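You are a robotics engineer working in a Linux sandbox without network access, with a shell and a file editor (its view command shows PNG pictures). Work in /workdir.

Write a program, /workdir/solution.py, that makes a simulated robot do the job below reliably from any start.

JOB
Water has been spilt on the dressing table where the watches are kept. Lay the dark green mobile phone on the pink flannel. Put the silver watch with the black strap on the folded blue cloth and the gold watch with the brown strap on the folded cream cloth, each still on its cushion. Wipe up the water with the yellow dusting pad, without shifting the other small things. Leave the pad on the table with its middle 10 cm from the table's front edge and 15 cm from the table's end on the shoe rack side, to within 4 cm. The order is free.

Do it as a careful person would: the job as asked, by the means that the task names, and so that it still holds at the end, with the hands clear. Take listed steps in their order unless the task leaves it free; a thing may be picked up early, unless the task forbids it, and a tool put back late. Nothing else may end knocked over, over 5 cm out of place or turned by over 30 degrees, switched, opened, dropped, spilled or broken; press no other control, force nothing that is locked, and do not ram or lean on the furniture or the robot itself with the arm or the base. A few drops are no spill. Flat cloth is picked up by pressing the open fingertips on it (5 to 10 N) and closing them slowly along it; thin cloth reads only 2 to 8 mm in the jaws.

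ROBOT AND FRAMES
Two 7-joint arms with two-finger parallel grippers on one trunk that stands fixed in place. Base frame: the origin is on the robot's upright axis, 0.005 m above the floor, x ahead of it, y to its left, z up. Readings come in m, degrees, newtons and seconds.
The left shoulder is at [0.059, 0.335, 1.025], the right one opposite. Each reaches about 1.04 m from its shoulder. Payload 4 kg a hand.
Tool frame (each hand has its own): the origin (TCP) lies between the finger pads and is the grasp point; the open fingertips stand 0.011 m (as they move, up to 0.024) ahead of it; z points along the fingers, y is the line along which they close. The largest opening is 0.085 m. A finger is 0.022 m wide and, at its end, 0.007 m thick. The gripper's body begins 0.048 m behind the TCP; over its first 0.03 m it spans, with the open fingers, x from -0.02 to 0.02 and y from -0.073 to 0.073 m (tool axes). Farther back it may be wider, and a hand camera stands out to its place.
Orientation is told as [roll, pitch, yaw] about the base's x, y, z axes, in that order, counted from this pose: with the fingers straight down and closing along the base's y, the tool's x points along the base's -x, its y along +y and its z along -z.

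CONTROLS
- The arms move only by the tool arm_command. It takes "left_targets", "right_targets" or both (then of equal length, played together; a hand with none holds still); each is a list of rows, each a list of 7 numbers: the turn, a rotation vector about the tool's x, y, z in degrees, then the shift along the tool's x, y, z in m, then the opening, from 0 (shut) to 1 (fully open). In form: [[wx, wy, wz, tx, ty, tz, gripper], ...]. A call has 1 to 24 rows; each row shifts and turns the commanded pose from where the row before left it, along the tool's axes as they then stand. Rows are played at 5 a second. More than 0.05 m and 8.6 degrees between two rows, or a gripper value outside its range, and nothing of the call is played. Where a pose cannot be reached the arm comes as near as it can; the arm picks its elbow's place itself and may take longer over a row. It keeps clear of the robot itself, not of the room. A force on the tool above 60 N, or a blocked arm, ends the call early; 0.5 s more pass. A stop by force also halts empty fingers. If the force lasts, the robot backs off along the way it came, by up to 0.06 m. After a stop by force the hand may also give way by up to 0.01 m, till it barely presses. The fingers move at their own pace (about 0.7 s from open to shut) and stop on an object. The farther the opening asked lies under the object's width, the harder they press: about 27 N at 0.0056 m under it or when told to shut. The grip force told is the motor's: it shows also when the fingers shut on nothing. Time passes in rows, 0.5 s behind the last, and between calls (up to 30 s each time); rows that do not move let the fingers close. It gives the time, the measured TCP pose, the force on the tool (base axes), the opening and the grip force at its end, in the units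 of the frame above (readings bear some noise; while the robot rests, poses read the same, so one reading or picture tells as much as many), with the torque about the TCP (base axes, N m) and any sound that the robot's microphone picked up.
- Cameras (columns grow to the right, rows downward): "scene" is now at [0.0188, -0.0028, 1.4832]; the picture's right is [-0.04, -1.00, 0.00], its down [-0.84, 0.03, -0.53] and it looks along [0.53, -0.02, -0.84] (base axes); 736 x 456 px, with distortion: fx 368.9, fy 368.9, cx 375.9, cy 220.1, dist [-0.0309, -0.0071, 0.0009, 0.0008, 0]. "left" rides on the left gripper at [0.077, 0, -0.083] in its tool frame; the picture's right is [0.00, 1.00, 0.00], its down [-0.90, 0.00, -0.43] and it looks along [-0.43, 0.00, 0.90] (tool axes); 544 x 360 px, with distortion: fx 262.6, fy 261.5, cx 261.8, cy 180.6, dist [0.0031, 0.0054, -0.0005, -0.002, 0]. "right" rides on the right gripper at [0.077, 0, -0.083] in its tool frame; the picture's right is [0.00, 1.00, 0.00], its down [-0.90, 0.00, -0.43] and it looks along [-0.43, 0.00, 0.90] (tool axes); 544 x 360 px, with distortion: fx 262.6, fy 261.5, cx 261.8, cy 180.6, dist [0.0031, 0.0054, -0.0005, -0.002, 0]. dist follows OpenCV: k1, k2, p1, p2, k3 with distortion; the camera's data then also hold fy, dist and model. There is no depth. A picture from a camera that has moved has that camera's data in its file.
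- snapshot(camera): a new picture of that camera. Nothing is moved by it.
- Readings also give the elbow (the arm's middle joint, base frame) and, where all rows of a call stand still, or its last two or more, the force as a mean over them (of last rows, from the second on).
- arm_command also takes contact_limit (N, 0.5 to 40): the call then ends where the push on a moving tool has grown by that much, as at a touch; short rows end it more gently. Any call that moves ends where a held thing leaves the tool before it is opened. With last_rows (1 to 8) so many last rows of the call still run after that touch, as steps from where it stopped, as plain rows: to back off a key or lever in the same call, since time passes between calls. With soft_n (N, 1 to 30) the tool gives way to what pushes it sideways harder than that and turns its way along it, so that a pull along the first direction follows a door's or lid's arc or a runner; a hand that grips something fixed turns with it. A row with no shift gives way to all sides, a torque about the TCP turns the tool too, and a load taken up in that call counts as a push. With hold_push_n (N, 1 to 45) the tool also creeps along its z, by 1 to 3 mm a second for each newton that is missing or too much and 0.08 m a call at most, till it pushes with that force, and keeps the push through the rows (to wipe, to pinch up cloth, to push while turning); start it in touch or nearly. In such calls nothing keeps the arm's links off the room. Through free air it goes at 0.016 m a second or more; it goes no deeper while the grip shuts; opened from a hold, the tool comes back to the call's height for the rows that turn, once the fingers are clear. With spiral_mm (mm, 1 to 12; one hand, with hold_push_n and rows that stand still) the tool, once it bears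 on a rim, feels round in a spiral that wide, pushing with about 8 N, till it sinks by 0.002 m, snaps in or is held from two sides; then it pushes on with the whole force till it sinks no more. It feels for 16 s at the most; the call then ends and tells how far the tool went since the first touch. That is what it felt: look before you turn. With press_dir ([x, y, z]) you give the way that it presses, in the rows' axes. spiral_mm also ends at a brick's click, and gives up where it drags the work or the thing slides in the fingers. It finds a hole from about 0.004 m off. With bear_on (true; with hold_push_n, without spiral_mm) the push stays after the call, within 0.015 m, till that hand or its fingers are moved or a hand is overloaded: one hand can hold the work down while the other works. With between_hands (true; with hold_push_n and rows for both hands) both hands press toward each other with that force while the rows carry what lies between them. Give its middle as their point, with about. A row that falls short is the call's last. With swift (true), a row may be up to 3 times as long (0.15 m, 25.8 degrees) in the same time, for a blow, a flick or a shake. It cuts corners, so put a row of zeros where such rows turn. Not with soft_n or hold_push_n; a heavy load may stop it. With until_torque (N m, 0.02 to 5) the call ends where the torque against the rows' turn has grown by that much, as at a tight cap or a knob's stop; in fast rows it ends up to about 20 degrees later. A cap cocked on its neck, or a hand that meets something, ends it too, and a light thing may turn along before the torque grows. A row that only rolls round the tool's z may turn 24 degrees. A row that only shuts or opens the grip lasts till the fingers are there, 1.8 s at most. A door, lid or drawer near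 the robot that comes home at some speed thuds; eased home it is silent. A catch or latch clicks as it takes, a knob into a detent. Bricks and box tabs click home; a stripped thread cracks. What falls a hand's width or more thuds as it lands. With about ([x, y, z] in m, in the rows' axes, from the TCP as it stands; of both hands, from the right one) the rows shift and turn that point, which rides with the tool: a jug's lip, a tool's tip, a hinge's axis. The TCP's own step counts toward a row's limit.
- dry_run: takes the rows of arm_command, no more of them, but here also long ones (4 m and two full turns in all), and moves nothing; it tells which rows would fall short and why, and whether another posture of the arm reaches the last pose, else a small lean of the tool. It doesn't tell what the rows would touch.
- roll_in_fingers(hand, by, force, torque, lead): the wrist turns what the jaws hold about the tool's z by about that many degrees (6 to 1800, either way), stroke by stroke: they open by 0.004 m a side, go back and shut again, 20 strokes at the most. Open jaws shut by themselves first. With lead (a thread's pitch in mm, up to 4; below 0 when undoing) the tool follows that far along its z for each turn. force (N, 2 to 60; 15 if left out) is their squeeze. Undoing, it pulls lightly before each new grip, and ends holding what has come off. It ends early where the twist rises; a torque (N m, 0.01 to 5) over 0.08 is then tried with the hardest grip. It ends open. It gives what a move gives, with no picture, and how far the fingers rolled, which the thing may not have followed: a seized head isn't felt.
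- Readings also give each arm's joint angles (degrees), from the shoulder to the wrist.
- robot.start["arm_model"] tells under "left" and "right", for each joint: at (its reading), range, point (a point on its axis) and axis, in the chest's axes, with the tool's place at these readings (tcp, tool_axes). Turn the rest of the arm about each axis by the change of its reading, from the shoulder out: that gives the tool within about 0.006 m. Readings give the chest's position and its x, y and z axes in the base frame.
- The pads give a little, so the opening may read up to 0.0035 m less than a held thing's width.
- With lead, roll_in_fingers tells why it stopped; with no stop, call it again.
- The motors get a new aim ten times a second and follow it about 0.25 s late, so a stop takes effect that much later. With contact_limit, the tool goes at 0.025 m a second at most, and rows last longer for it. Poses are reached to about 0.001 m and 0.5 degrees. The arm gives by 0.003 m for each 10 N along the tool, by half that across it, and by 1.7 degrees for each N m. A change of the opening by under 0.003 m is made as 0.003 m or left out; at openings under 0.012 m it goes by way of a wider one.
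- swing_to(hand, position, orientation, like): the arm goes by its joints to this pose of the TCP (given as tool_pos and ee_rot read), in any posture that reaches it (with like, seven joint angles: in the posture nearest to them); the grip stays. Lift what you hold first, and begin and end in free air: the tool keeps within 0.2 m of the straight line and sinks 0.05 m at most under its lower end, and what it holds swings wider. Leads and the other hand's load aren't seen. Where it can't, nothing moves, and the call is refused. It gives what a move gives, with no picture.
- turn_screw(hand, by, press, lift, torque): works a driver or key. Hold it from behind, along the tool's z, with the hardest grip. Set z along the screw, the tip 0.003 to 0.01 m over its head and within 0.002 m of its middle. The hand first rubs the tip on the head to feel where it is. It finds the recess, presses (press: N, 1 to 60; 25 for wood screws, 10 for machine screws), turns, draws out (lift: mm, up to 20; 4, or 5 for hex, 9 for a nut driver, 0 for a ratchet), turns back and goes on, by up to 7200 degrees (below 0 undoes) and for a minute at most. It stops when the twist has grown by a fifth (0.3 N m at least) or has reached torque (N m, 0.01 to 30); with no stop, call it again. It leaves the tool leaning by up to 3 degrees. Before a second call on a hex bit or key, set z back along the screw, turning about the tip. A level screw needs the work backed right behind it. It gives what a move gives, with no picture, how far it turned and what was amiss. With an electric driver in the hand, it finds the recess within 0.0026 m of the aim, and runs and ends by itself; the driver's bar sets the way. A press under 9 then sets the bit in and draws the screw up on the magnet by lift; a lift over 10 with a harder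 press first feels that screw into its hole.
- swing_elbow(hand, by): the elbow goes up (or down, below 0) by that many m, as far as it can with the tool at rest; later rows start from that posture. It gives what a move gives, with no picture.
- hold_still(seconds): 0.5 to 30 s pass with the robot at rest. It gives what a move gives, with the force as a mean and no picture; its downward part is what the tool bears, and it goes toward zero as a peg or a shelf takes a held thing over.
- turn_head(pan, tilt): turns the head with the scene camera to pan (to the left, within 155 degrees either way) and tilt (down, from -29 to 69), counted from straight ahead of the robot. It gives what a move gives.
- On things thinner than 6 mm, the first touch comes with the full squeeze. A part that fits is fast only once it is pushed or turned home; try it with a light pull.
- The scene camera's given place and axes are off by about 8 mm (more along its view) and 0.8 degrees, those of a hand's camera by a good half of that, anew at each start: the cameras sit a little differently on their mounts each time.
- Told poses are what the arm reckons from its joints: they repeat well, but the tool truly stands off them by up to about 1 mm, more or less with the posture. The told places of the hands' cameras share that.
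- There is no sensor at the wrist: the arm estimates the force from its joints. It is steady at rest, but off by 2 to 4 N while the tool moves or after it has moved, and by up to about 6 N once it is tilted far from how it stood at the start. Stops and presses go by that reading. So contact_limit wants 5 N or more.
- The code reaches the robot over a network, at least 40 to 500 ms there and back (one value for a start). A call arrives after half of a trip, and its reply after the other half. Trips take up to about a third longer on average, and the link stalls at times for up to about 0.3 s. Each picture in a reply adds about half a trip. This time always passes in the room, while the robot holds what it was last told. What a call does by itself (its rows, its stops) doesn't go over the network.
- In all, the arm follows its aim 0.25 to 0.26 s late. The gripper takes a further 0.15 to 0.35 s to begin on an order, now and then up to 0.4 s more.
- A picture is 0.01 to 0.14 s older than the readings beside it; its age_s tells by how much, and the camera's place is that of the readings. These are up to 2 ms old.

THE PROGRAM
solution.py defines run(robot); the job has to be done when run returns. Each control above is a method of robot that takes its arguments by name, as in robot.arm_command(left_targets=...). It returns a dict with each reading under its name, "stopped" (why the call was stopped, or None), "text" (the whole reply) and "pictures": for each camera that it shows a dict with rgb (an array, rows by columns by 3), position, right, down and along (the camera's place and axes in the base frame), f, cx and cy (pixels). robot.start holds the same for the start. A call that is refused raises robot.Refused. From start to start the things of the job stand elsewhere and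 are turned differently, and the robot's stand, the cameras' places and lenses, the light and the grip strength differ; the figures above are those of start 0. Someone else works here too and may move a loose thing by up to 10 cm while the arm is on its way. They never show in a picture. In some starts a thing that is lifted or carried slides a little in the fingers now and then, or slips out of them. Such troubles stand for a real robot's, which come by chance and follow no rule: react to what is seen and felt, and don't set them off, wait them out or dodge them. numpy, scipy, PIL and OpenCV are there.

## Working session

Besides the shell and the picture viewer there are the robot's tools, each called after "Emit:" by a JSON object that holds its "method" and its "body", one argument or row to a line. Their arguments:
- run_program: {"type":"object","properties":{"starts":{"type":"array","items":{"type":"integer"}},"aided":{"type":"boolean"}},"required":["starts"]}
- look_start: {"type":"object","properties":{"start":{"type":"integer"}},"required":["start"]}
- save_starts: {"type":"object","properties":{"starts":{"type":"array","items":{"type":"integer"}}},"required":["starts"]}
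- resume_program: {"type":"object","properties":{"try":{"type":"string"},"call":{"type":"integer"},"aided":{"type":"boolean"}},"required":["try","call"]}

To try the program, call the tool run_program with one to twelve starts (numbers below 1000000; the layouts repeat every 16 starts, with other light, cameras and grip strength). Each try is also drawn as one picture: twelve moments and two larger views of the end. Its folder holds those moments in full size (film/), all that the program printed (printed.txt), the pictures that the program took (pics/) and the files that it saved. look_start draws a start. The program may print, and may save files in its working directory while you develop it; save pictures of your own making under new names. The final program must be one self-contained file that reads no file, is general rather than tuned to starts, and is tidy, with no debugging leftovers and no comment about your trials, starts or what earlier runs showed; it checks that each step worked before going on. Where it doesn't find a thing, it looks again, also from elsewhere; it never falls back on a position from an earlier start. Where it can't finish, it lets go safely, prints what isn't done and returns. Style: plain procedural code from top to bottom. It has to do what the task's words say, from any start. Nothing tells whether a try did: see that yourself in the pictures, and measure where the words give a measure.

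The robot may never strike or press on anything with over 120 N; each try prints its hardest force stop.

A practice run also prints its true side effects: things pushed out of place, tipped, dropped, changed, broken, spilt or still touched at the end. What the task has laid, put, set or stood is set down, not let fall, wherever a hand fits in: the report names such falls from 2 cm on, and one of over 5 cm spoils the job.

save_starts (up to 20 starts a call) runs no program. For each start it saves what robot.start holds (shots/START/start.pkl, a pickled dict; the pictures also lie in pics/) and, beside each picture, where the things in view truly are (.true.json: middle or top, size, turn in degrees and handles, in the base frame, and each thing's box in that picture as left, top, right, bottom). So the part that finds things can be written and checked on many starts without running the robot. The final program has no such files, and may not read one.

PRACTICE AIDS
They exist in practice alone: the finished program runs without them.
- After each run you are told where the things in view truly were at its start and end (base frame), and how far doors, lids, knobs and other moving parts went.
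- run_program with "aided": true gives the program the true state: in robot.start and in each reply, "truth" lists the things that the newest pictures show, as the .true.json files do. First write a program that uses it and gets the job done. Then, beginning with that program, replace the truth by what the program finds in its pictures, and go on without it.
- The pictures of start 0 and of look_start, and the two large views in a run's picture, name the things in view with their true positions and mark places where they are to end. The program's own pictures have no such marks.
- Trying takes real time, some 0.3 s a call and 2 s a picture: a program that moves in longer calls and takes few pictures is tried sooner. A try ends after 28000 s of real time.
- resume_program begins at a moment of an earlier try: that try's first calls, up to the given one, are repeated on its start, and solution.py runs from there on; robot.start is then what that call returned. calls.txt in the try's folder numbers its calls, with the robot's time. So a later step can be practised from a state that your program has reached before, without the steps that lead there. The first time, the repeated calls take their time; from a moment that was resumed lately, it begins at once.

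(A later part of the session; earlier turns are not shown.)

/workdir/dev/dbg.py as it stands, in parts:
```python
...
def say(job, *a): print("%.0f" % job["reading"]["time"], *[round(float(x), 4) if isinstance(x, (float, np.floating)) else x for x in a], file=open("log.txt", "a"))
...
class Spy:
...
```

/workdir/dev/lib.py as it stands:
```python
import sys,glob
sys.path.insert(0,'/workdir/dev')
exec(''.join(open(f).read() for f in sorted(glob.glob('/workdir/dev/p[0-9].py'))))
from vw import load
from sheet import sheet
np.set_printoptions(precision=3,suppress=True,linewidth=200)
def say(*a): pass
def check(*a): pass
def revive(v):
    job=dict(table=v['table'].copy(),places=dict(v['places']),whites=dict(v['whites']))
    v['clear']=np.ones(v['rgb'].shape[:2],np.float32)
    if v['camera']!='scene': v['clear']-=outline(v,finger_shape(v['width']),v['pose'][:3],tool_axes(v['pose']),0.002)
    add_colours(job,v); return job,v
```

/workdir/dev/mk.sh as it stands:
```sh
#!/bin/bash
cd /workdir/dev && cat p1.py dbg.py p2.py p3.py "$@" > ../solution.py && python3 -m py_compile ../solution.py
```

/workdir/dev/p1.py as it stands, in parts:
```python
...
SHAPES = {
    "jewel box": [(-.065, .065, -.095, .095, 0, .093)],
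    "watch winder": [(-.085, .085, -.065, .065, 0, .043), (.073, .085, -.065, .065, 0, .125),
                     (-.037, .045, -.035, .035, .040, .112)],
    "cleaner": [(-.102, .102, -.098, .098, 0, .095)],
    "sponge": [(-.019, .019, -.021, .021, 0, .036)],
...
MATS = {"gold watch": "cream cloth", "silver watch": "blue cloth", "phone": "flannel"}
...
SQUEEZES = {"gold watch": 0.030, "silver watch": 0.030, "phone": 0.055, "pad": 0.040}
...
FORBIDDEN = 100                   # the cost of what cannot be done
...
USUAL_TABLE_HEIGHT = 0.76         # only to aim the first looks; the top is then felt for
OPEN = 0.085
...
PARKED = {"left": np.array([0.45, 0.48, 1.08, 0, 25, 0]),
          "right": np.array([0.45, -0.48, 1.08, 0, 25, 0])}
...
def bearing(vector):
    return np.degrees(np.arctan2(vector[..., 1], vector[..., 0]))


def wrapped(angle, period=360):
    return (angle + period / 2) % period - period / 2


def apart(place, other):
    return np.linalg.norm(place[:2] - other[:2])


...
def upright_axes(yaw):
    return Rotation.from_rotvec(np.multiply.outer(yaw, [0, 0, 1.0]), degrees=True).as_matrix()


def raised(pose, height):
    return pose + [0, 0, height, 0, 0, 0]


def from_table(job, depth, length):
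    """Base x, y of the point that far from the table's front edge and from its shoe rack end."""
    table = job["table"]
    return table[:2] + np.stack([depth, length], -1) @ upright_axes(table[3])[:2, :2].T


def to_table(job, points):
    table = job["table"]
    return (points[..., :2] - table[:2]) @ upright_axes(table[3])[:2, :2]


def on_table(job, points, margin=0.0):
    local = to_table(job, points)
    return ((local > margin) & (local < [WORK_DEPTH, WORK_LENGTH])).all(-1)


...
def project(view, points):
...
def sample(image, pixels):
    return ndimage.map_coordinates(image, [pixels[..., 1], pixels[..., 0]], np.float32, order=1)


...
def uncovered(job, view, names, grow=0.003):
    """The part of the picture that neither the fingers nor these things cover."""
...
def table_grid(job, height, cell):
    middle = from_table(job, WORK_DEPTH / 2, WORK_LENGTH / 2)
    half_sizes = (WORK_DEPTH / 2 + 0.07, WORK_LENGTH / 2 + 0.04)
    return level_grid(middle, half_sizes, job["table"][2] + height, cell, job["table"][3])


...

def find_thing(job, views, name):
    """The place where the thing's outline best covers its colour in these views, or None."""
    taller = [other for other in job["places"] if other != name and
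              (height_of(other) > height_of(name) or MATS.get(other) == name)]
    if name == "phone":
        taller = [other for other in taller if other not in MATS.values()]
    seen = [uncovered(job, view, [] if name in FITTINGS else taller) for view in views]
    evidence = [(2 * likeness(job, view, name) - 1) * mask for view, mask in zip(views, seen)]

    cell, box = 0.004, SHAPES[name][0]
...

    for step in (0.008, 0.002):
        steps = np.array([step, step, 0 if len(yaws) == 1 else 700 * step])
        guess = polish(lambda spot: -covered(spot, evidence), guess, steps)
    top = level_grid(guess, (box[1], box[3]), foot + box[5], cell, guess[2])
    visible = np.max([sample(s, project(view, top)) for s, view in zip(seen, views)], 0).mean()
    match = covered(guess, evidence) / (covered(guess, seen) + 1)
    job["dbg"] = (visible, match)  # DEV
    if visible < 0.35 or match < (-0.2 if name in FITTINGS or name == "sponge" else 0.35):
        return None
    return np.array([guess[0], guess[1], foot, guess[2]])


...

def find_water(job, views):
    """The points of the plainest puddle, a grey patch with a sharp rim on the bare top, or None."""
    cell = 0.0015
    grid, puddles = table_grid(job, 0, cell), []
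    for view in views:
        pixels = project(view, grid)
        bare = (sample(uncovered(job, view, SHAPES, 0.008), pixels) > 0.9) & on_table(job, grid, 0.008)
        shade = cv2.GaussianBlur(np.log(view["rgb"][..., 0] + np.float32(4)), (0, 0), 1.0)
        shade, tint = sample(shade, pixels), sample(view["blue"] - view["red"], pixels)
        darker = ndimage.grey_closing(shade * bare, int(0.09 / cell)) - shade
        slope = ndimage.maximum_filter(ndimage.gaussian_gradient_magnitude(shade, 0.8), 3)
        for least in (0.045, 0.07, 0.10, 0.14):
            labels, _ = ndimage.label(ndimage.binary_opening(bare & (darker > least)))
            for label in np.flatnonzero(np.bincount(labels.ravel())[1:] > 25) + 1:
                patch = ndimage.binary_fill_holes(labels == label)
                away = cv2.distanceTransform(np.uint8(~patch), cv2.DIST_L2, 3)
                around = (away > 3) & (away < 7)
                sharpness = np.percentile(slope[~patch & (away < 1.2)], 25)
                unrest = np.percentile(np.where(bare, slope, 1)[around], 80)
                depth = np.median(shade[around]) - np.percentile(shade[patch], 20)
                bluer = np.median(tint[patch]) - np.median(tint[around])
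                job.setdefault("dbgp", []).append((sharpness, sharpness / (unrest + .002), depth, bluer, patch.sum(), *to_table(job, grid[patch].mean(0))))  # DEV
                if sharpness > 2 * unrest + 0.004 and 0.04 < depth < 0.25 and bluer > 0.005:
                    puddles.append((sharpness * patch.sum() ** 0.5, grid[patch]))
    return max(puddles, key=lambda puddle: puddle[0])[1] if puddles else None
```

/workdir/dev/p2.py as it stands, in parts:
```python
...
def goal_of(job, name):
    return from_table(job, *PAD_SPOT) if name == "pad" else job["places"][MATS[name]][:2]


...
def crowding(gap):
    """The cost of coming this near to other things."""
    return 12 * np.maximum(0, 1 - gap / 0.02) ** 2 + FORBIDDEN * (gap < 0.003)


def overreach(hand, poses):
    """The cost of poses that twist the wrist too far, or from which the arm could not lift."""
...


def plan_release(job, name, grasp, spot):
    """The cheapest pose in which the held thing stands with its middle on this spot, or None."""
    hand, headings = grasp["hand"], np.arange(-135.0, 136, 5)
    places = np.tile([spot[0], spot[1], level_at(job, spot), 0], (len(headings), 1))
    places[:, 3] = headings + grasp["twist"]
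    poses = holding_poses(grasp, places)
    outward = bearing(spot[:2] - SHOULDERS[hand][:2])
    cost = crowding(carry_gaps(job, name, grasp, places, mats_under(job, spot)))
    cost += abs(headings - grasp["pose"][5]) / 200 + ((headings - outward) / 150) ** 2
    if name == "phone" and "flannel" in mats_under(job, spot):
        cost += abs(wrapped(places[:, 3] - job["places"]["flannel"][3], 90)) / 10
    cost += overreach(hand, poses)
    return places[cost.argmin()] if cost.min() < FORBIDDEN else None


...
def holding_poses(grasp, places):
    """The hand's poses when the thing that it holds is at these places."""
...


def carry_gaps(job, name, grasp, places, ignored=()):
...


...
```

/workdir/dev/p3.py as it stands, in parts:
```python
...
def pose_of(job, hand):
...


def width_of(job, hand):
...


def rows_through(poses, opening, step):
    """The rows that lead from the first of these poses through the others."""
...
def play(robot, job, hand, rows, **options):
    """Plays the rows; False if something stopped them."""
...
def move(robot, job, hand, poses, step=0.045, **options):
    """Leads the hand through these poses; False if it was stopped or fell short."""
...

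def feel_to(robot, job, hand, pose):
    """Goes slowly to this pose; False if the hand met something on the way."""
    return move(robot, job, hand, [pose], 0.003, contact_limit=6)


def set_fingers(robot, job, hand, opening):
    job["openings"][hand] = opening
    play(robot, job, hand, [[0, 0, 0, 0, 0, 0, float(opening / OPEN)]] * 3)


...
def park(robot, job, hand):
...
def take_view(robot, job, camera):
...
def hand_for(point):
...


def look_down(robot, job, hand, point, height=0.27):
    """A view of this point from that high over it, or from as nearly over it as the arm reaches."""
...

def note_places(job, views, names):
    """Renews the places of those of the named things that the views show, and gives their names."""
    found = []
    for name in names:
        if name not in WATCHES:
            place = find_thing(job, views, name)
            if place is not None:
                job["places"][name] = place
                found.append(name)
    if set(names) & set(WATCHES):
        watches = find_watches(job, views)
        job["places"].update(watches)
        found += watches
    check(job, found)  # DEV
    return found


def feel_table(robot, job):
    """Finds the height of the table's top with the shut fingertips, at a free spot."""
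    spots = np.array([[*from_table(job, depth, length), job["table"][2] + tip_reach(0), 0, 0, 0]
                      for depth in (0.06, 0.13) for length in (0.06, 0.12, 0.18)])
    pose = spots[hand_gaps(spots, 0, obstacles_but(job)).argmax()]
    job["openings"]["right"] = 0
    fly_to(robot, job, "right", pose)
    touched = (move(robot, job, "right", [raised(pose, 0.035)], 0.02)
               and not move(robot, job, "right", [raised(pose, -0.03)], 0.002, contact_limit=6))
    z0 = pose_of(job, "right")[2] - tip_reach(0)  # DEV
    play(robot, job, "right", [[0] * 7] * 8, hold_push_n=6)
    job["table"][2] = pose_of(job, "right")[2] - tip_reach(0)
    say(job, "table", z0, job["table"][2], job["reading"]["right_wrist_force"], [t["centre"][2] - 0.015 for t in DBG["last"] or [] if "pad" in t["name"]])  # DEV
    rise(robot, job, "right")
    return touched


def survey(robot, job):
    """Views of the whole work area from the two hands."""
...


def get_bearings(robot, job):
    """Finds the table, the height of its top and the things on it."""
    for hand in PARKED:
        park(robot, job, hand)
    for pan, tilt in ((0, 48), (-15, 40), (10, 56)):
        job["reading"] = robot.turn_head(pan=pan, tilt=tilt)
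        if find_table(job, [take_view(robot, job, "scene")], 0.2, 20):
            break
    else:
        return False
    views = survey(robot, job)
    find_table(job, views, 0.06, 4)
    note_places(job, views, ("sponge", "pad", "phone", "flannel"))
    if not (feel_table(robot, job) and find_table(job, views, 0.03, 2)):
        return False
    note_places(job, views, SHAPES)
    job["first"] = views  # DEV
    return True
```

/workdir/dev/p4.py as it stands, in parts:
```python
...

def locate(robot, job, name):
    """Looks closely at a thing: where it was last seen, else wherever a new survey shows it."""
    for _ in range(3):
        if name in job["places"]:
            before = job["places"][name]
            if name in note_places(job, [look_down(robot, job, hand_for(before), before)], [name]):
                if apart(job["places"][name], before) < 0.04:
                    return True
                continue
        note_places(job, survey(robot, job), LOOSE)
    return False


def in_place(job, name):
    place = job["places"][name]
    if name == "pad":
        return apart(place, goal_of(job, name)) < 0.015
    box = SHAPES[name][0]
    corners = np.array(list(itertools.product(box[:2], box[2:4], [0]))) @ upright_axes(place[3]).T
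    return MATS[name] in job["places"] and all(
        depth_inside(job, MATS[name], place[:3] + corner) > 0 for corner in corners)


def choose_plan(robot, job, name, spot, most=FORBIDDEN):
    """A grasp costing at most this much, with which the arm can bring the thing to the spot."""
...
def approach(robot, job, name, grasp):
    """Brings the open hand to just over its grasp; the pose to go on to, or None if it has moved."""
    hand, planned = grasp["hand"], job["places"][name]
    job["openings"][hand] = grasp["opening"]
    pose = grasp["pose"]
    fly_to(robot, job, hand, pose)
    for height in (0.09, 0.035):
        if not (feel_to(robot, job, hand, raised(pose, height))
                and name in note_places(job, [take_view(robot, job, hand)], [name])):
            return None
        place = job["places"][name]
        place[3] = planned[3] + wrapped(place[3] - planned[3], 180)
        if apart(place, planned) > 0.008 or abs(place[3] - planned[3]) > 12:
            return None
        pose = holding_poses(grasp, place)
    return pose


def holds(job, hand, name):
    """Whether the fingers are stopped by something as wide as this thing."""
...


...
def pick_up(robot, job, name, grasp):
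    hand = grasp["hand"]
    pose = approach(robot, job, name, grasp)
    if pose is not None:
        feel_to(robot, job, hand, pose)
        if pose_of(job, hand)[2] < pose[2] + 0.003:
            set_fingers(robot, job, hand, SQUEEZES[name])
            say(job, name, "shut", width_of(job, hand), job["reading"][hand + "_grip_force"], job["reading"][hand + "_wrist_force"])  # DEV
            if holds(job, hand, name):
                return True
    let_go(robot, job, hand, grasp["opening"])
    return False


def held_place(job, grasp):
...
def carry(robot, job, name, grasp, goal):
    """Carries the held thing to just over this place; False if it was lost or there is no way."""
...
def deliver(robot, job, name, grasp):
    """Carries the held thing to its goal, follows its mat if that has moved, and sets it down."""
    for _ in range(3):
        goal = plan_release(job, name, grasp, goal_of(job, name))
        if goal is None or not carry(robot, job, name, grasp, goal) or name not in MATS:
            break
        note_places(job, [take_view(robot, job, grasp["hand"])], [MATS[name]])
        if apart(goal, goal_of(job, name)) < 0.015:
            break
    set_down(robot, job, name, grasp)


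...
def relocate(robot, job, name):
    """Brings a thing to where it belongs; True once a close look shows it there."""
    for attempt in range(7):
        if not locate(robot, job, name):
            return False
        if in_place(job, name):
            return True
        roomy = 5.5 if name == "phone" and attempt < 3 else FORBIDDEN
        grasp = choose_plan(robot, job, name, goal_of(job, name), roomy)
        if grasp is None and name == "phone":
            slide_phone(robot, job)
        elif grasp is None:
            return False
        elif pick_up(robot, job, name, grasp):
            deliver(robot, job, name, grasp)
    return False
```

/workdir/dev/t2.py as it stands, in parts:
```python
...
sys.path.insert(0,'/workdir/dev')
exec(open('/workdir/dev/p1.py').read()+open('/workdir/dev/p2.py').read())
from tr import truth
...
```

```bash
cd /workdir && python3 - <<'E'
p='/workdir/dev/p1.py'; s=open(p).read()
a=s.index("def find_water")
s=s[:a]+'''def rim_step(shade, bare, patch):
    """By how much the shade steps up at a patch's rim, beyond any drift, on most of its sides."""
    away = (cv2.distanceTransform(np.uint8(~patch), cv2.DIST_L2, 3)
            - cv2.distanceTransform(np.uint8(patch), cv2.DIST_L2, 3))
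    middle, bands = np.argwhere(patch).mean(0), []
    for near, far in ((-3.5, -1.5), (1.5, 3.5), (5, 7)):
        band = (away > near) & (away < far)
        sectors = (bearing(np.argwhere(band) - middle) // 30 % 12).astype(int)
        bands.append(np.bincount(sectors, (shade * bare)[band], 12)
                     / np.maximum(1, np.bincount(sectors, minlength=12)))
    return np.percentile(bands[1] - bands[0] - 2 * abs(bands[2] - bands[1]), 30)


def find_water(job, views):
    """The points of the plainest puddle, a grey patch with a sharp rim on the bare top, or None."""
    cell = 0.0015
    grid, puddles = table_grid(job, 0, cell), []
    for view in views:
        pixels = project(view, grid)
        bare = (sample(uncovered(job, view, SHAPES, 0.008), pixels) > 0.9) & on_table(job, grid, 0.008)
        shade = cv2.GaussianBlur(np.log(view["rgb"][..., 0] + np.float32(4)), (0, 0), 1.0)
        shade, tint = sample(shade, pixels), sample(view["blue"] - view["red"], pixels)
        around = ndimage.grey_closing(ndimage.gaussian_filter(shade, 2) * bare, int(0.09 / cell))
        for least in (0.035, 0.055, 0.08, 0.11, 0.15):
            labels, _ = ndimage.label(ndimage.binary_opening(bare & (around - shade > least)))
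            for label in np.flatnonzero(np.bincount(labels.ravel())[1:] > 25) + 1:
                patch = ndimage.binary_fill_holes(labels == label)
                step = rim_step(shade, bare, patch)
                job.setdefault("dbgp", []).append((least, step, 0, np.median(tint[patch]), patch.sum(), *to_table(job, grid[patch].mean(0))))  # DEV
                if 0.025 < step < 0.2 and -0.06 < np.median(tint[patch]) < 0.15:
                    puddles.append((step * patch.sum() ** 0.5, grid[patch]))
    return max(puddles, key=lambda puddle: puddle[0])[1] if puddles else None
'''
open(p,'w').write(s)
p='/workdir/dev/t5.py'; s=open(p).read()
s=s.replace("max()>1","max()>.01")
open(p,'w').write(s)
E
python3 dev/t5.py 8,10
```

```text
8 1 None  | false [ 0.035  1.361  0.    -0.063 48.     0.346  0.764] 0.4
8 3 [0.096 0.525] [  0.035   0.075   0.      0.068 688.   ] | false  0.5
8 4 [0.416 0.801] [  0.08   -0.056   0.      0.07  109.   ] | false [ 0.035  0.074  0.     0.005 37.     0.416  0.801] 0.5
8 6 [0.098 0.519] [  0.035   0.045   0.      0.065 597.   ] | false  0.4
8 7 [0.098 0.522] [  0.055   0.058   0.      0.061 604.   ] | false  0.3
8 8 [0.094 0.52 ] [  0.035   0.068   0.      0.067 519.   ] | false [ 0.055  4.984  0.     0.044 30.     0.225  0.089] 0.4
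8 13 [0.108 0.118]  | false [   0.11     0.118    0.      -0.038 2449.       0.108    0.118] 0.2
8 14 [0.111 0.523] [  0.055   0.07    0.      0.059 261.   ] | false  0.2
10 2 None  | false [   0.15     0.234    0.       0.044 1464.       0.137    1.171] 0.3
10 3 [0.095 0.523] [  0.035   0.076   0.      0.069 677.   ] | false  0.5
10 4 None [ 0.08  -0.033  0.     0.071 95.   ] | false  0.5
10 6 [0.098 0.519] [  0.035   0.043   0.      0.065 596.   ] | false  0.4
10 7 None [  0.08   -0.034   0.      0.063 390.   ] | false  0.4
10 10 None [  0.08   -1.295   0.      0.061 552.   ] | false [ 0.11   4.701  0.    -0.023 26.     0.249  0.683] 0.5
10 11 None  | false [ 0.035  4.967  0.     0.067 29.     0.102  0.645] 0.3
10 14 None  | false [ 0.035  4.896  0.     0.069 39.     0.102  0.647] 0.3
10 20 None  | false [ 0.035  0.022  0.     0.062 81.     0.098  0.645] 0.3
10 27 [0.241 1.163]  | false [ 0.11   4.464  0.    -0.02  29.     0.238  1.179] 0.3
10 28 [0.1   0.521] [  0.035   0.065   0.      0.06  676.   ] | false  0.3
10 32 None  | false [ 0.035  0.017  0.     0.058 57.     0.181  0.681] 0.1
10 33 [0.095 0.523] [  0.055   0.081   0.      0.1   633.   ] | false [ 0.035  0.013  0.     0.034 38.     0.143  0.705] 0.2
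10 34 [0.099 0.521] [  0.035   0.07    0.      0.061 660.   ] | false  0.2
10 35 [0.095 0.52 ] [  0.035   0.028   0.      0.068 386.   ] | false  0.3
10 44 [0.21  0.224]  | false [ 0.08   0.084  0.     0.022 36.     0.21   0.224] 0.4
```

```bash
cd /workdir && python3 - <<'E'
p='/workdir/dev/p1.py'; s=open(p).read()
s=s.replace('''        sectors = (bearing(np.argwhere(band) - middle) // 30 % 12).astype(int)
        bands.append(np.bincount(sectors, (shade * bare)[band], 12)
                     / np.maximum(1, np.bincount(sectors, minlength=12)))
    return np.percentile(bands[1] - bands[0] - 2 * abs(bands[2] - bands[1]), 30)
''','''        sectors = (bearing(np.argwhere(band) - middle) // 30 % 12).astype(int)
        counts = np.bincount(sectors, minlength=12)
        bands.append(np.bincount(sectors, np.where(bare, shade, np.nan)[band], 12)
                     / np.where(counts, counts, np.nan))
    return np.percentile(np.nan_to_num(bands[1] - bands[0] - 2 * abs(bands[2] - bands[1])), 25)
''')
s=s.replace("[1:] > 25) + 1","[1:] > 45) + 1")
s=s.replace("if 0.025 < step < 0.2 and -0.06 < np.median(tint[patch]) < 0.15:","if 0.025 < step < 0.2 and shade[patch].std() < 0.06 and abs(tint[patch].mean()) < 0.17:").replace("(least, step, 0, np","(least, step, shade[patch].std(), np")
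open(p,'w').write(s)
E
python3 dev/t5.py 8,10 | cut -c1-150
```

```text
8 3 [0.096 0.525] [  0.035   0.075   0.019   0.068 688.   ] | false  0.5
8 4 None [  0.035   0.      0.015   0.068 436.   ] | false  0.4
8 6 [0.098 0.519] [  0.035   0.044   0.011   0.065 597.   ] | false  0.4
8 7 [0.098 0.522] [  0.055   0.056   0.011   0.061 604.   ] | false  0.3
8 8 [0.094 0.52 ] [  0.035   0.067   0.014   0.067 519.   ] | false  0.4
8 13 None  | false [   0.08     0.094    0.214   -0.029 2881.       0.108    0.119] 0.2
8 14 [0.111 0.523] [  0.055   0.069   0.01    0.059 261.   ] | false  0.2
10 2 None  | false [   0.15     0.204    0.399    0.044 1464.       0.137    1.171] 0.3
10 3 [0.095 0.523] [  0.035   0.076   0.019   0.069 677.   ] | false  0.5
10 4 None [  0.035   0.      0.016   0.069 402.   ] | false  0.5
10 6 [0.098 0.519] [  0.035   0.042   0.011   0.065 596.   ] | false  0.4
10 7 None [  0.035   0.      0.018   0.062 687.   ] | false  0.3
10 10 None [  0.035   0.      0.017   0.059 691.   ] | false  0.4
10 28 [0.1   0.521] [  0.035   0.061   0.014   0.06  676.   ] | false  0.3
10 33 [0.095 0.523] [  0.055   0.077   0.015   0.1   633.   ] | false  0.2
10 34 [0.099 0.521] [  0.035   0.067   0.015   0.061 660.   ] | false  0.2
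10 35 None [  0.035   0.02    0.005   0.068 386.   ] | false  0.3
```

```bash
cd /workdir && python3 - <<'E'
p='/workdir/dev/p1.py'; s=open(p).read()
s=s.replace('''def find_thing(job, views, name):
    """The place where the thing's outline best covers its colour in these views, or None."""''','''def find_thing(job, views, name, least_seen):
    """The place where the thing's outline best covers its colour in these views, or None."""''')
s=s.replace("if visible < 0.35 or match <","if visible < least_seen or match <")
open(p,'w').write(s)

p='/workdir/dev/p2.py'; s=open(p).read()
s=s.replace('''    cost += overreach(hand, poses)
    return places''','''    if name == "pad":
        cost += abs(wrapped(places[:, 3] - job["table"][3], 180)) / 20
    cost += overreach(hand, poses)
    return places''')
s+='''

def plan_stroke(job, grasp, puddle):
    """The pad's places at the two ends of a clear stroke across the puddle, or None."""
    plans = []
    for heading in range(-135, 136, 10):
        yaw = heading + grasp["twist"]
        local = puddle @ upright_axes(yaw)
        line = np.tile((local.min(0) + local.max(0)) / 2, (9, 1))
        line[:, 0] = np.linspace(local[:, 0].min() - 0.025, local[:, 0].max() + 0.025, 9)
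        places = np.insert(line @ upright_axes(yaw).T, 3, yaw, 1)
        costs = (crowding(carry_gaps(job, "pad", grasp, places) - 0.008)
                 + overreach(grasp["hand"], holding_poses(grasp, places))
                 + 5 * ~on_table(job, places, 0.03))
        ends = sorted(places[[0, -1]], key=lambda place: to_table(job, place)[0])
        plans.append((costs.max() + abs(heading - grasp["pose"][5]) / 100, ends))
    cost, ends = min(plans, key=lambda plan: plan[0])
    return ends if cost < FORBIDDEN else None
'''
open(p,'w').write(s)

p='/workdir/dev/p3.py'; s=open(p).read()
s=s.replace('''def feel_to(robot, job, hand, pose):''','''def feel_to(robot, job, hand, pose, step=0.002):''').replace("[pose], 0.003, contact_limit=6)","[pose], step, contact_limit=6)")
s=s.replace('''    """Goes slowly to this pose; False if the hand met something on the way."""
    return move(robot, job, hand, [pose], step, contact_limit=6)
''','''    """Goes slowly down to this pose; False if the hand came to rest on something before it."""
    for _ in range(3):
        if move(robot, job, hand, [pose], step, contact_limit=6):
            return True
        if pose_of(job, hand)[2] < pose[2] + 0.016 and step < 0.003 or not job["reading"]["stopped"]:
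            break
    return False
''')
s=s.replace("def note_places(job, views, names):","def note_places(job, views, names, least_seen=0.35):").replace("find_thing(job, views, name)","find_thing(job, views, name, least_seen)")
s=s.replace('''and not move(robot, job, "right", [raised(pose, -0.03)], 0.002, contact_limit=6))''','''and not feel_to(robot, job, "right", raised(pose, -0.03)))''')
a=s.index("def feel_to"); b=s.index("def set_fingers")
s=s[:a]+'''def feel_to(robot, job, hand, pose, step=0.002):
    """Goes slowly to this pose; False if the hand met something on the way."""
    return move(robot, job, hand, [pose], step, contact_limit=6)


'''+s[b:]
s=s.replace('''    note_places(job, views, SHAPES)
    job["first"] = views  # DEV
''','''    note_places(job, views, SHAPES)
    job["puddle"] = find_water(job, views)
''')
open(p,'w').write(s)

p='/workdir/dev/p4.py'; s=open(p).read()
a=s.index("def locate"); b=s.index("def in_place")
s=s[:a]+'''def note_around(job, view, name):
    """Renews the places of a thing and of its neighbours in full view; whether it was seen."""
    note_places(job, [view], [other for other in LOOSE if other != name], 0.75)
    return name in note_places(job, [view], [name])


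def locate(robot, job, name):
    """Looks closely at a thing: where it was last seen, else wherever a new survey shows it."""
    for _ in range(3):
        if name in job["places"]:
            before = job["places"][name]
            if note_around(job, look_down(robot, job, hand_for(before), before), name):
                if apart(job["places"][name], before) < 0.04:
                    return True
                continue
        note_places(job, survey(robot, job), LOOSE)
    return False


'''+s[b:]
s=s.replace('''        if not (feel_to(robot, job, hand, raised(pose, height))
                and name in note_places(job, [take_view(robot, job, hand)], [name])):''','''        if not (feel_to(robot, job, hand, raised(pose, height), 0.005)
                and note_around(job, take_view(robot, job, hand), name)):''')
s=s.replace('''        feel_to(robot, job, hand, pose)
        if pose_of(job, hand)[2] < pose[2] + 0.003:''','''        feel_to(robot, job, hand, pose, 0.003)
        if pose_of(job, hand)[2] < pose[2] + 0.003:''')
s=s.replace('''    if holds(job, hand, name):
        feel_to(robot, job, hand, raised(holding_poses(grasp, place), -0.002))
''','''    lowest = raised(holding_poses(grasp, place), job["table"][2] - place[2] - 0.006)
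    for leeway in (0.0, 0.008):
        if holds(job, hand, name) and held_place(job, grasp)[2] > place[2] + leeway:
            feel_to(robot, job, hand, lowest)
''')
s=s.replace('''        note_places(job, [take_view(robot, job, grasp["hand"])], [MATS[name]])
        if apart(goal, goal_of(job, name)) < 0.015:
            break
''','''        if not note_places(job, [take_view(robot, job, grasp["hand"])], [MATS[name]], 0.15):
            del job["places"][MATS[name]]
            break
        if apart(goal, goal_of(job, name)) < 0.012:
            break
''')
s=s.replace('''    hand = grasp["hand"]
    route = plan_route''','''    hand = grasp["hand"]
    if not holds(job, hand, name):
        return False
    route = plan_route''')
s=s.replace('''        if not locate(robot, job, name):
            return False
        if in_place''','''        mat = MATS.get(name, name)
        if not ((mat in job["places"] or locate(robot, job, mat)) and locate(robot, job, name)):
            return False
        if in_place''')
s+='''

# ---------------------------------------------------------------- the job

def wipe_puddle(robot, job, grasp):
    """Presses the held pad on the table and draws it across the puddle, back and across again."""
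    hand, ends = grasp["hand"], plan_stroke(job, grasp, job["puddle"])
    if ends is None or not carry(robot, job, "pad", grasp, ends[0]):
        return False
    near, far = holding_poses(grasp, np.array(ends))
    feel_to(robot, job, hand, near)
    for pose in (far, near, far):
        pose[2] = pose_of(job, hand)[2]
        play(robot, job, hand, rows_through([pose_of(job, hand), pose], SQUEEZES["pad"], 0.008),
             hold_push_n=6)
        say(job, "stroke", to_table(job, held_place(job, grasp)), held_place(job, grasp)[2] - job["table"][2], job["reading"][hand + "_wrist_force"], width_of(job, hand))  # DEV
        if not holds(job, hand, "pad"):
            return False
    return True


def wipe_up(robot, job):
    """Wipes, lays the pad aside and looks at the spot with both hands, until it is dry."""
    for depth, length in itertools.product((0.06, 0.2), (0.5, 0.7, 0.3)):
        if job["puddle"] is None:
            spot = from_table(job, depth, length)
            job["puddle"] = find_water(job, [look_down(robot, job, hand_for(spot), spot)])
    for _ in range(6):
        if job["puddle"] is None or not locate(robot, job, "pad"):
            return
        spot = job["puddle"].mean(0)
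        say(job, "puddle", to_table(job, spot), len(job["puddle"]))  # DEV
        grasp = choose_plan(robot, job, "pad", goal_of(job, "pad"))
        if grasp is None or plan_stroke(job, grasp, job["puddle"]) is None:
            return
        if pick_up(robot, job, "pad", grasp):
            wiped = wipe_puddle(robot, job, grasp)
            deliver(robot, job, "pad", grasp)
            if wiped:
                job["wiped"] = True
                job["puddle"] = find_water(job, [look_down(robot, job, hand, spot)
                                                 for hand in ("right", "left")])


def inspect(robot, job):
    """Surveys the table anew and tells which steps it does not show as done."""
    views = survey(robot, job)
    found = note_places(job, views, LOOSE)
    job["puddle"] = find_water(job, views)
    done = [name for name in found if name in STEPS and in_place(job, name)]
    if job["wiped"] and job["puddle"] is None:
        done.append("water")
    return [step for step in STEPS if step not in done]


def run(robot):
    robot = Spy(robot)  # DEV
    job = {"reading": robot.start, "openings": {"left": OPEN, "right": OPEN},
           "table": np.array([0.5, -0.55, USUAL_TABLE_HEIGHT, 0.0]), "places": {},
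           "whites": {}, "offsets": {}, "puddle": None, "wiped": False}
    undone = list(STEPS)
    if get_bearings(robot, job):
        for _ in range(3):
            for step in undone:
                if step == "water":
                    wipe_up(robot, job)
                else:
                    relocate(robot, job, step)
            undone = inspect(robot, job)
            say(job, "UNDONE", undone)  # DEV
            for hand in PARKED:
                park(robot, job, hand)
            if not undone:
                break
    for step in undone:
        print("Not done:", STEPS[step])
'''
open(p,'w').write(s)
p='/workdir/dev/p1.py'; s=open(p).read()
s=s.replace('''LOOSE =''','''STEPS = {"gold watch": "putting the gold watch on the cream cloth",
         "silver watch": "putting the silver watch on the blue cloth",
         "water": "wiping up the water",
         "pad": "leaving the pad at its spot",
         "phone": "laying the phone on the flannel"}
LOOSE =''',1)
open(p,'w').write(s)
E
dev/mk.sh p4.py
```

```text
(no output)
```

Emit:
{"method": "run_program", "body": {
  "starts": [1,2,8,14],
  "aided": true
}}

```text
start 1: the program ran to its end; ended at 347 s after 146 calls; force stops 0; side effects: none; picture: runs/011_start1/film.png
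truly, at the start (base frame, m): mobile phone middle [0.75, -0.145, 0.773], turned 15.0 degrees; make-up flannel middle [0.879, -0.348, 0.771], its own corners [[0.795, -0.435, 0.771], [0.961, -0.433, 0.771], [0.962, -0.266, 0.771], [0.794, -0.268, 0.771]], 100% lying open; automatic watch on its cushion middle [0.717, 0.173, 0.788], turned -69.0 degrees; polishing cloth middle [0.564, 0.302, 0.774], turned 5.0 degrees; automatic watch on its cushion middle [0.765, 0.248, 0.788], turned -75.0 degrees; polishing cloth middle [0.546, 0.492, 0.774], turned 5.0 degrees; dusting pad middle [0.604, -0.226, 0.783]; dressing table top [0.721, 0.599, 0.768], turned 5.0 degrees; make-up sponge middle [0.591, -0.1, 0.787]; musical jewel box crank middle [0.791, -0.194, 0.804], turned to 0.0 degrees (shut 0.0, open 360.0); ultrasonic cleaner start button middle [0.696, 0.355, 0.861], slid to -0.0 (shut 0.0, open 0.004); musical jewel box lid middle [0.866, -0.121, 0.859], turned to -0.0 degrees (shut 0.0, open 100.0)
truly, at the end (base frame, m): mobile phone middle [0.883, -0.348, 0.778], turned 90.0 degrees; make-up flannel middle [0.879, -0.348, 0.771], its own corners [[0.795, -0.435, 0.771], [0.961, -0.433, 0.771], [0.962, -0.266, 0.771], [0.794, -0.268, 0.771]], 100% lying open; automatic watch on its cushion middle [0.559, 0.306, 0.8], turned -70.0 degrees; polishing cloth middle [0.564, 0.302, 0.774], turned 5.0 degrees; automatic watch on its cushion middle [0.543, 0.495, 0.8], turned -40.0 degrees; polishing cloth middle [0.546, 0.492, 0.774], turned 5.0 degrees; dusting pad middle [0.627, -0.364, 0.783]; dressing table top [0.721, 0.599, 0.768], turned 5.0 degrees; ultrasonic cleaner start button middle [0.696, 0.355, 0.861], slid to -0.0 (shut 0.0, open 0.004);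 stand of gel nail tips middle [0.57, 0.66, 0.778], turned -85.0 degrees; ultrasonic cleaner lid middle [0.782, 0.424, 0.862], turned to -0.0 degrees (shut 0.0, open 100.0); ultrasonic cleaner middle [0.76, 0.422, 0.813], turned -85.0 degrees; nail lamp start button middle [0.769, 0.674, 0.873], slid to -0.0 (shut 0.0, open 0.004); stand of gel nail tips middle [0.558, 0.784, 0.778], turned -85.0 degrees
truly, parts that move: musical jewel box crank turns from 0 (shut) to 360 (open) degrees: 0 at the start, 0 to 0 on the way, 0 at the end; ultrasonic cleaner start button slides from 0 (shut) to 4 (open) mm: -0 at the start, -0 to -0 on the way, -0 at the end; musical jewel box lid turns from 0 (shut) to 100 (open) degrees: -0 at the start, -0 to -0 on the way, -0 at the end; ultrasonic cleaner lid turns from 0 (shut) to 100 (open) degrees: -0 at the start, -0 to -0 on the way, -0 at the end; nail lamp start button slides from 0 (shut) to 4 (open) mm: -0 at the start, -0 to -0 on the way, -0 at the end; watch winder power switch slides from 0 (shut) to 28 (open) mm: 0 at the start, 0 to 0 on the way, 0 at the end; watch winder cup turns from 0 (shut) to 360 (open) degrees: -0 at the start, -0 to -0 on the way, -0 at the end; right dressing chest jewellery drawer slides from 0 (shut) to 360 (open) mm: 0 at the start, 0 to 0 on the way, 0 at the end

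start 2: the program ran to its end; ended at 353 s after 154 calls; force stops 0; side effects: none; picture: runs/011_start2/film.png
truly, at the start (base frame, m): mobile phone middle [0.655, -0.223, 0.764], turned 169.0 degrees; make-up flannel middle [0.836, -0.429, 0.763], its own corners [[0.747, -0.511, 0.763], [0.914, -0.518, 0.763], [0.923, -0.351, 0.763], [0.756, -0.344, 0.763]], 100% lying open; automatic watch on its cushion middle [0.501, 0.1, 0.779], turned 117.0 degrees; polishing cloth middle [0.555, 0.237, 0.766], turned 2.0 degrees; automatic watch on its cushion middle [0.794, -0.041, 0.779], turned 81.0 degrees; polishing cloth middle [0.551, 0.45, 0.766], turned 91.0 degrees; dusting pad middle [0.568, -0.293, 0.775]; dressing table top [0.728, 0.525, 0.76], turned 2.0 degrees; make-up sponge middle [0.562, -0.166, 0.778]; ultrasonic cleaner start button middle [0.69, 0.283, 0.852], slid to -0.0 (shut 0.0, open 0.004); watch winder power switch middle [0.78, 0.08, 0.808], slid to 0.0 (shut 0.0, open 0.028); musical jewel box crank middle [0.756, -0.271, 0.796], turned to 0.0 degrees (shut 0.0, open 360.0); ultrasonic cleaner lid middle [0.779, 0.347, 0.854], turned to -0.0 degrees (shut 0.0, open 100.0); ultrasonic cleaner middle [0.757, 0.346, 0.805], turned -88.0 degrees; watch winder cup middle [0.848, 0.069, 0.841], turned to -0.0 degrees (shut 0.0, open 360.0); musical jewel box lid middle [0.835, -0.201, 0.851], turned to -0.0 degrees (shut 0.0, open 100.0)
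truly, at the end (base frame, m): mobile phone middle [0.84, -0.428, 0.769], turned -95.0 degrees; make-up flannel middle [0.836, -0.429, 0.763], its own corners [[0.747, -0.511, 0.763], [0.914, -0.518, 0.763], [0.923, -0.351, 0.763], [0.756, -0.344, 0.763]], 100% lying open; automatic watch on its cushion middle [0.553, 0.235, 0.791], turned 120.0 degrees; polishing cloth middle [0.555, 0.237, 0.766], turned 2.0 degrees; automatic watch on its cushion middle [0.794, -0.041, 0.779], turned 81.0 degrees; polishing cloth middle [0.551, 0.45, 0.766], turned 91.0 degrees; dusting pad middle [0.586, -0.436, 0.775]; dressing table top [0.728, 0.525, 0.76], turned 2.0 degrees; stand of gel nail tips middle [0.58, 0.593, 0.77], turned -88.0 degrees; ultrasonic cleaner start button middle [0.69, 0.283, 0.852], slid to -0.0 (shut 0.0, open 0.004); stand of gel nail tips middle [0.574, 0.718, 0.77], turned -88.0 degrees; nail lamp start button middle [0.78, 0.597, 0.864], slid to -0.0 (shut 0.0, open 0.004); ultrasonic cleaner lid middle [0.779, 0.347, 0.854], turned to -0.0 degrees (shut 0.0, open 100.0); ultrasonic cleaner middle [0.757, 0.346, 0.805], turned -88.0 degrees; blusher compact lid middle [0.5, 0.8, 0.779], turned to -0.0 degrees (shut 0.0, open 100.0); make-up sponge middle [0.562, -0.166, 0.778]
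truly, parts that move: ultrasonic cleaner start button slides from 0 (shut) to 4 (open) mm: -0 at the start, -0 to -0 on the way, -0 at the end; watch winder power switch slides from 0 (shut) to 28 (open) mm: 0 at the start, 0 to 0 on the way, 0 at the end; musical jewel box crank turns from 0 (shut) to 360 (open) degrees: 0 at the start, 0 to 0 on the way, 0 at the end; ultrasonic cleaner lid turns from 0 (shut) to 100 (open) degrees: -0 at the start, -0 to -0 on the way, -0 at the end; watch winder cup turns from 0 (shut) to 360 (open) degrees: -0 at the start, -0 to -0 on the way, -0 at the end; musical jewel box lid turns from 0 (shut) to 100 (open) degrees: -0 at the start, -0 to -0 on the way, -0 at the end; nail lamp start button slides from 0 (shut) to 4 (open) mm: -0 at the start, -0 to -0 on the way, -0 at the end; blusher compact lid turns from 0 (shut) to 100 (open) degrees: -0 at the start, -0 to -0 on the way, -0 at the end
Not done: putting the gold watch on the cream cloth

start 8: the program ran to its end; ended at 464 s after 205 calls; force stops 3, the hardest at 60 N; side effects: none; picture: runs/011_start8/film.png
truly, at the start (base frame, m): mobile phone middle [0.776, -0.044, 0.772], turned 89.0 degrees; make-up flannel middle [0.853, -0.426, 0.771], its own corners [[0.759, -0.503, 0.771], [0.925, -0.52, 0.771], [0.944, -0.353, 0.771], [0.778, -0.336, 0.771]], 100% lying open; automatic watch on its cushion middle [0.84, 0.188, 0.787], turned -177.0 degrees; polishing cloth middle [0.613, 0.256, 0.774], turned -1.0 degrees; automatic watch on its cushion middle [0.62, 0.124, 0.787], turned 151.0 degrees; polishing cloth middle [0.616, 0.446, 0.774], turned -1.0 degrees; dusting pad middle [0.593, -0.274, 0.783]; dressing table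 top [0.803, 0.533, 0.768], turned -1.0 degrees; ultrasonic cleaner start button middle [0.75, 0.293, 0.86], slid to -0.0 (shut 0.0, open 0.004); make-up sponge middle [0.595, -0.147, 0.786]; watch winder power switch middle [0.828, 0.086, 0.816], slid to 0.0 (shut 0.0, open 0.028); ultrasonic cleaner lid middle [0.843, 0.352, 0.862], turned to -0.0 degrees (shut 0.0, open 100.0); ultrasonic cleaner middle [0.821, 0.352, 0.813], turned -91.0 degrees; musical jewel box crank middle [0.783, -0.263, 0.804], turned to 0.0 degrees (shut 0.0, open 360.0); watch winder cup middle [0.895, 0.071, 0.849], turned to -0.0 degrees (shut 0.0, open 360.0)
truly, at the end (base frame, m): mobile phone middle [0.849, -0.425, 0.778], turned 85.0 degrees; make-up flannel middle [0.853, -0.426, 0.771], its own corners [[0.759, -0.503, 0.771], [0.925, -0.52, 0.771], [0.944, -0.353, 0.771], [0.778, -0.336, 0.771]], 100% lying open; automatic watch on its cushion middle [0.61, 0.259, 0.799], turned 139.0 degrees; polishing cloth middle [0.613, 0.256, 0.774], turned -1.0 degrees; automatic watch on its cushion middle [0.616, 0.449, 0.799], turned 150.0 degrees; polishing cloth middle [0.616, 0.446, 0.774], turned -1.0 degrees; dusting pad middle [0.601, -0.413, 0.783]; dressing table top [0.803, 0.533, 0.768], turned -1.0 degrees; stand of gel nail tips middle [0.659, 0.61, 0.778], turned -91.0 degrees; ultrasonic cleaner start button middle [0.75, 0.293, 0.86], slid to -0.0 (shut 0.0, open 0.004); stand of gel nail tips middle [0.661, 0.735, 0.778], turned -91.0 degrees
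truly, parts that move: ultrasonic cleaner start button slides from 0 (shut) to 4 (open) mm: -0 at the start, -0 to -0 on the way, -0 at the end; watch winder power switch slides from 0 (shut) to 28 (open) mm: 0 at the start, 0 to 0 on the way, 0 at the end; ultrasonic cleaner lid turns from 0 (shut) to 100 (open) degrees: -0 at the start, -0 to -0 on the way, -0 at the end; musical jewel box crank turns from 0 (shut) to 360 (open) degrees: 0 at the start, 0 to 0 on the way, 0 at the end; watch winder cup turns from 0 (shut) to 360 (open) degrees: -0 at the start, -0 to -0 on the way, -0 at the end; musical jewel box lid turns from 0 (shut) to 100 (open) degrees: -0 at the start, -0 to -0 on the way, -0 at the end; right dressing chest jewellery drawer slides from 0 (shut) to 360 (open) mm: 0 at the start, 0 to 0 on the way, 0 at the end; right dressing chest perfume drawer slides from 0 (shut) to 360 (open) mm: 0 at the start, 0 to 0 on the way, 0 at the end

start 14: the program ran to its end; ended at 510 s after 242 calls; force stops 8, the hardest at 90 N; side effects: none; picture: runs/011_start14/film.png
truly, at the start (base frame, m): mobile phone middle [0.709, -0.216, 0.765], turned 85.0 degrees; make-up flannel middle [0.846, -0.48, 0.763], its own corners [[0.75, -0.554, 0.763], [0.915, -0.575, 0.763], [0.939, -0.41, 0.763], [0.773, -0.389, 0.763]], 100% lying open; automatic watch on its cushion middle [0.542, 0.014, 0.78], turned -123.0 degrees; polishing cloth middle [0.622, 0.207, 0.766], turned -2.0 degrees; automatic watch on its cushion middle [0.904, 0.13, 0.78], turned -147.0 degrees; polishing cloth middle [0.63, 0.397, 0.766], turned -2.0 degrees; dusting pad middle [0.59, -0.322, 0.775]; dressing table top [0.819, 0.479, 0.76], turned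 -2.0 degrees; make-up sponge middle [0.594, -0.195, 0.779]; musical jewel box crank middle [0.78, -0.315, 0.796], turned to 0.0 degrees (shut 0.0, open 360.0); ultrasonic cleaner start button middle [0.761, 0.242, 0.853], slid to -0.0 (shut 0.0, open 0.004); musical jewel box lid middle [0.864, -0.253, 0.851], turned to -0.0 degrees (shut 0.0, open 100.0); musical jewel box middle [0.873, -0.254, 0.805], turned -92.0 degrees; ultrasonic cleaner lid middle [0.855, 0.298, 0.854], turned to -0.0 degrees (shut 0.0, open 100.0); ultrasonic cleaner middle [0.833, 0.299, 0.805], turned -92.0 degrees; watch winder power switch middle [0.833, 0.032, 0.808], slid to 0.0 (shut 0.0, open 0.028)
truly, at the end (base frame, m): mobile phone middle [0.846, -0.483, 0.77], turned 80.0 degrees; make-up flannel middle [0.846, -0.48, 0.763], its own corners [[0.75, -0.554, 0.763], [0.915, -0.575, 0.763], [0.939, -0.41, 0.763], [0.773, -0.389, 0.763]], 100% lying open; automatic watch on its cushion middle [0.622, 0.208, 0.792], turned -125.0 degrees; polishing cloth middle [0.622, 0.207, 0.766], turned -2.0 degrees; automatic watch on its cushion middle [0.904, 0.13, 0.78], turned -147.0 degrees; polishing cloth middle [0.63, 0.397, 0.766], turned -2.0 degrees; dusting pad middle [0.601, -0.463, 0.775]; dressing table top [0.819, 0.479, 0.76], turned -2.0 degrees; stand of gel nail tips middle [0.677, 0.56, 0.77], turned -92.0 degrees; stand of gel nail tips middle [0.682, 0.685, 0.77], turned -92.0 degrees; make-up sponge middle [0.594, -0.195, 0.779]
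truly, parts that move: musical jewel box crank turns from 0 (shut) to 360 (open) degrees: 0 at the start, 0 to 0 on the way, 0 at the end; ultrasonic cleaner start button slides from 0 (shut) to 4 (open) mm: -0 at the start, -0 to -0 on the way, -0 at the end; musical jewel box lid turns from 0 (shut) to 100 (open) degrees: -0 at the start, -0 to -0 on the way, -0 at the end; ultrasonic cleaner lid turns from 0 (shut) to 100 (open) degrees: -0 at the start, -0 to -0 on the way, -0 at the end; watch winder power switch slides from 0 (shut) to 28 (open) mm: 0 at the start, 0 to 0 on the way, 0 at the end; right dressing chest jewellery drawer slides from 0 (shut) to 360 (open) mm: 0 at the start, 0 to 0 on the way, 0 at the end; watch winder cup turns from 0 (shut) to 360 (open) degrees: -0 at the start, -0 to -0 on the way, -0 at the end; nail lamp start button slides from 0 (shut) to 4 (open) mm: -0 at the start, -0 to -0 on the way, -0 at the end
Not done: putting the gold watch on the cream cloth
```

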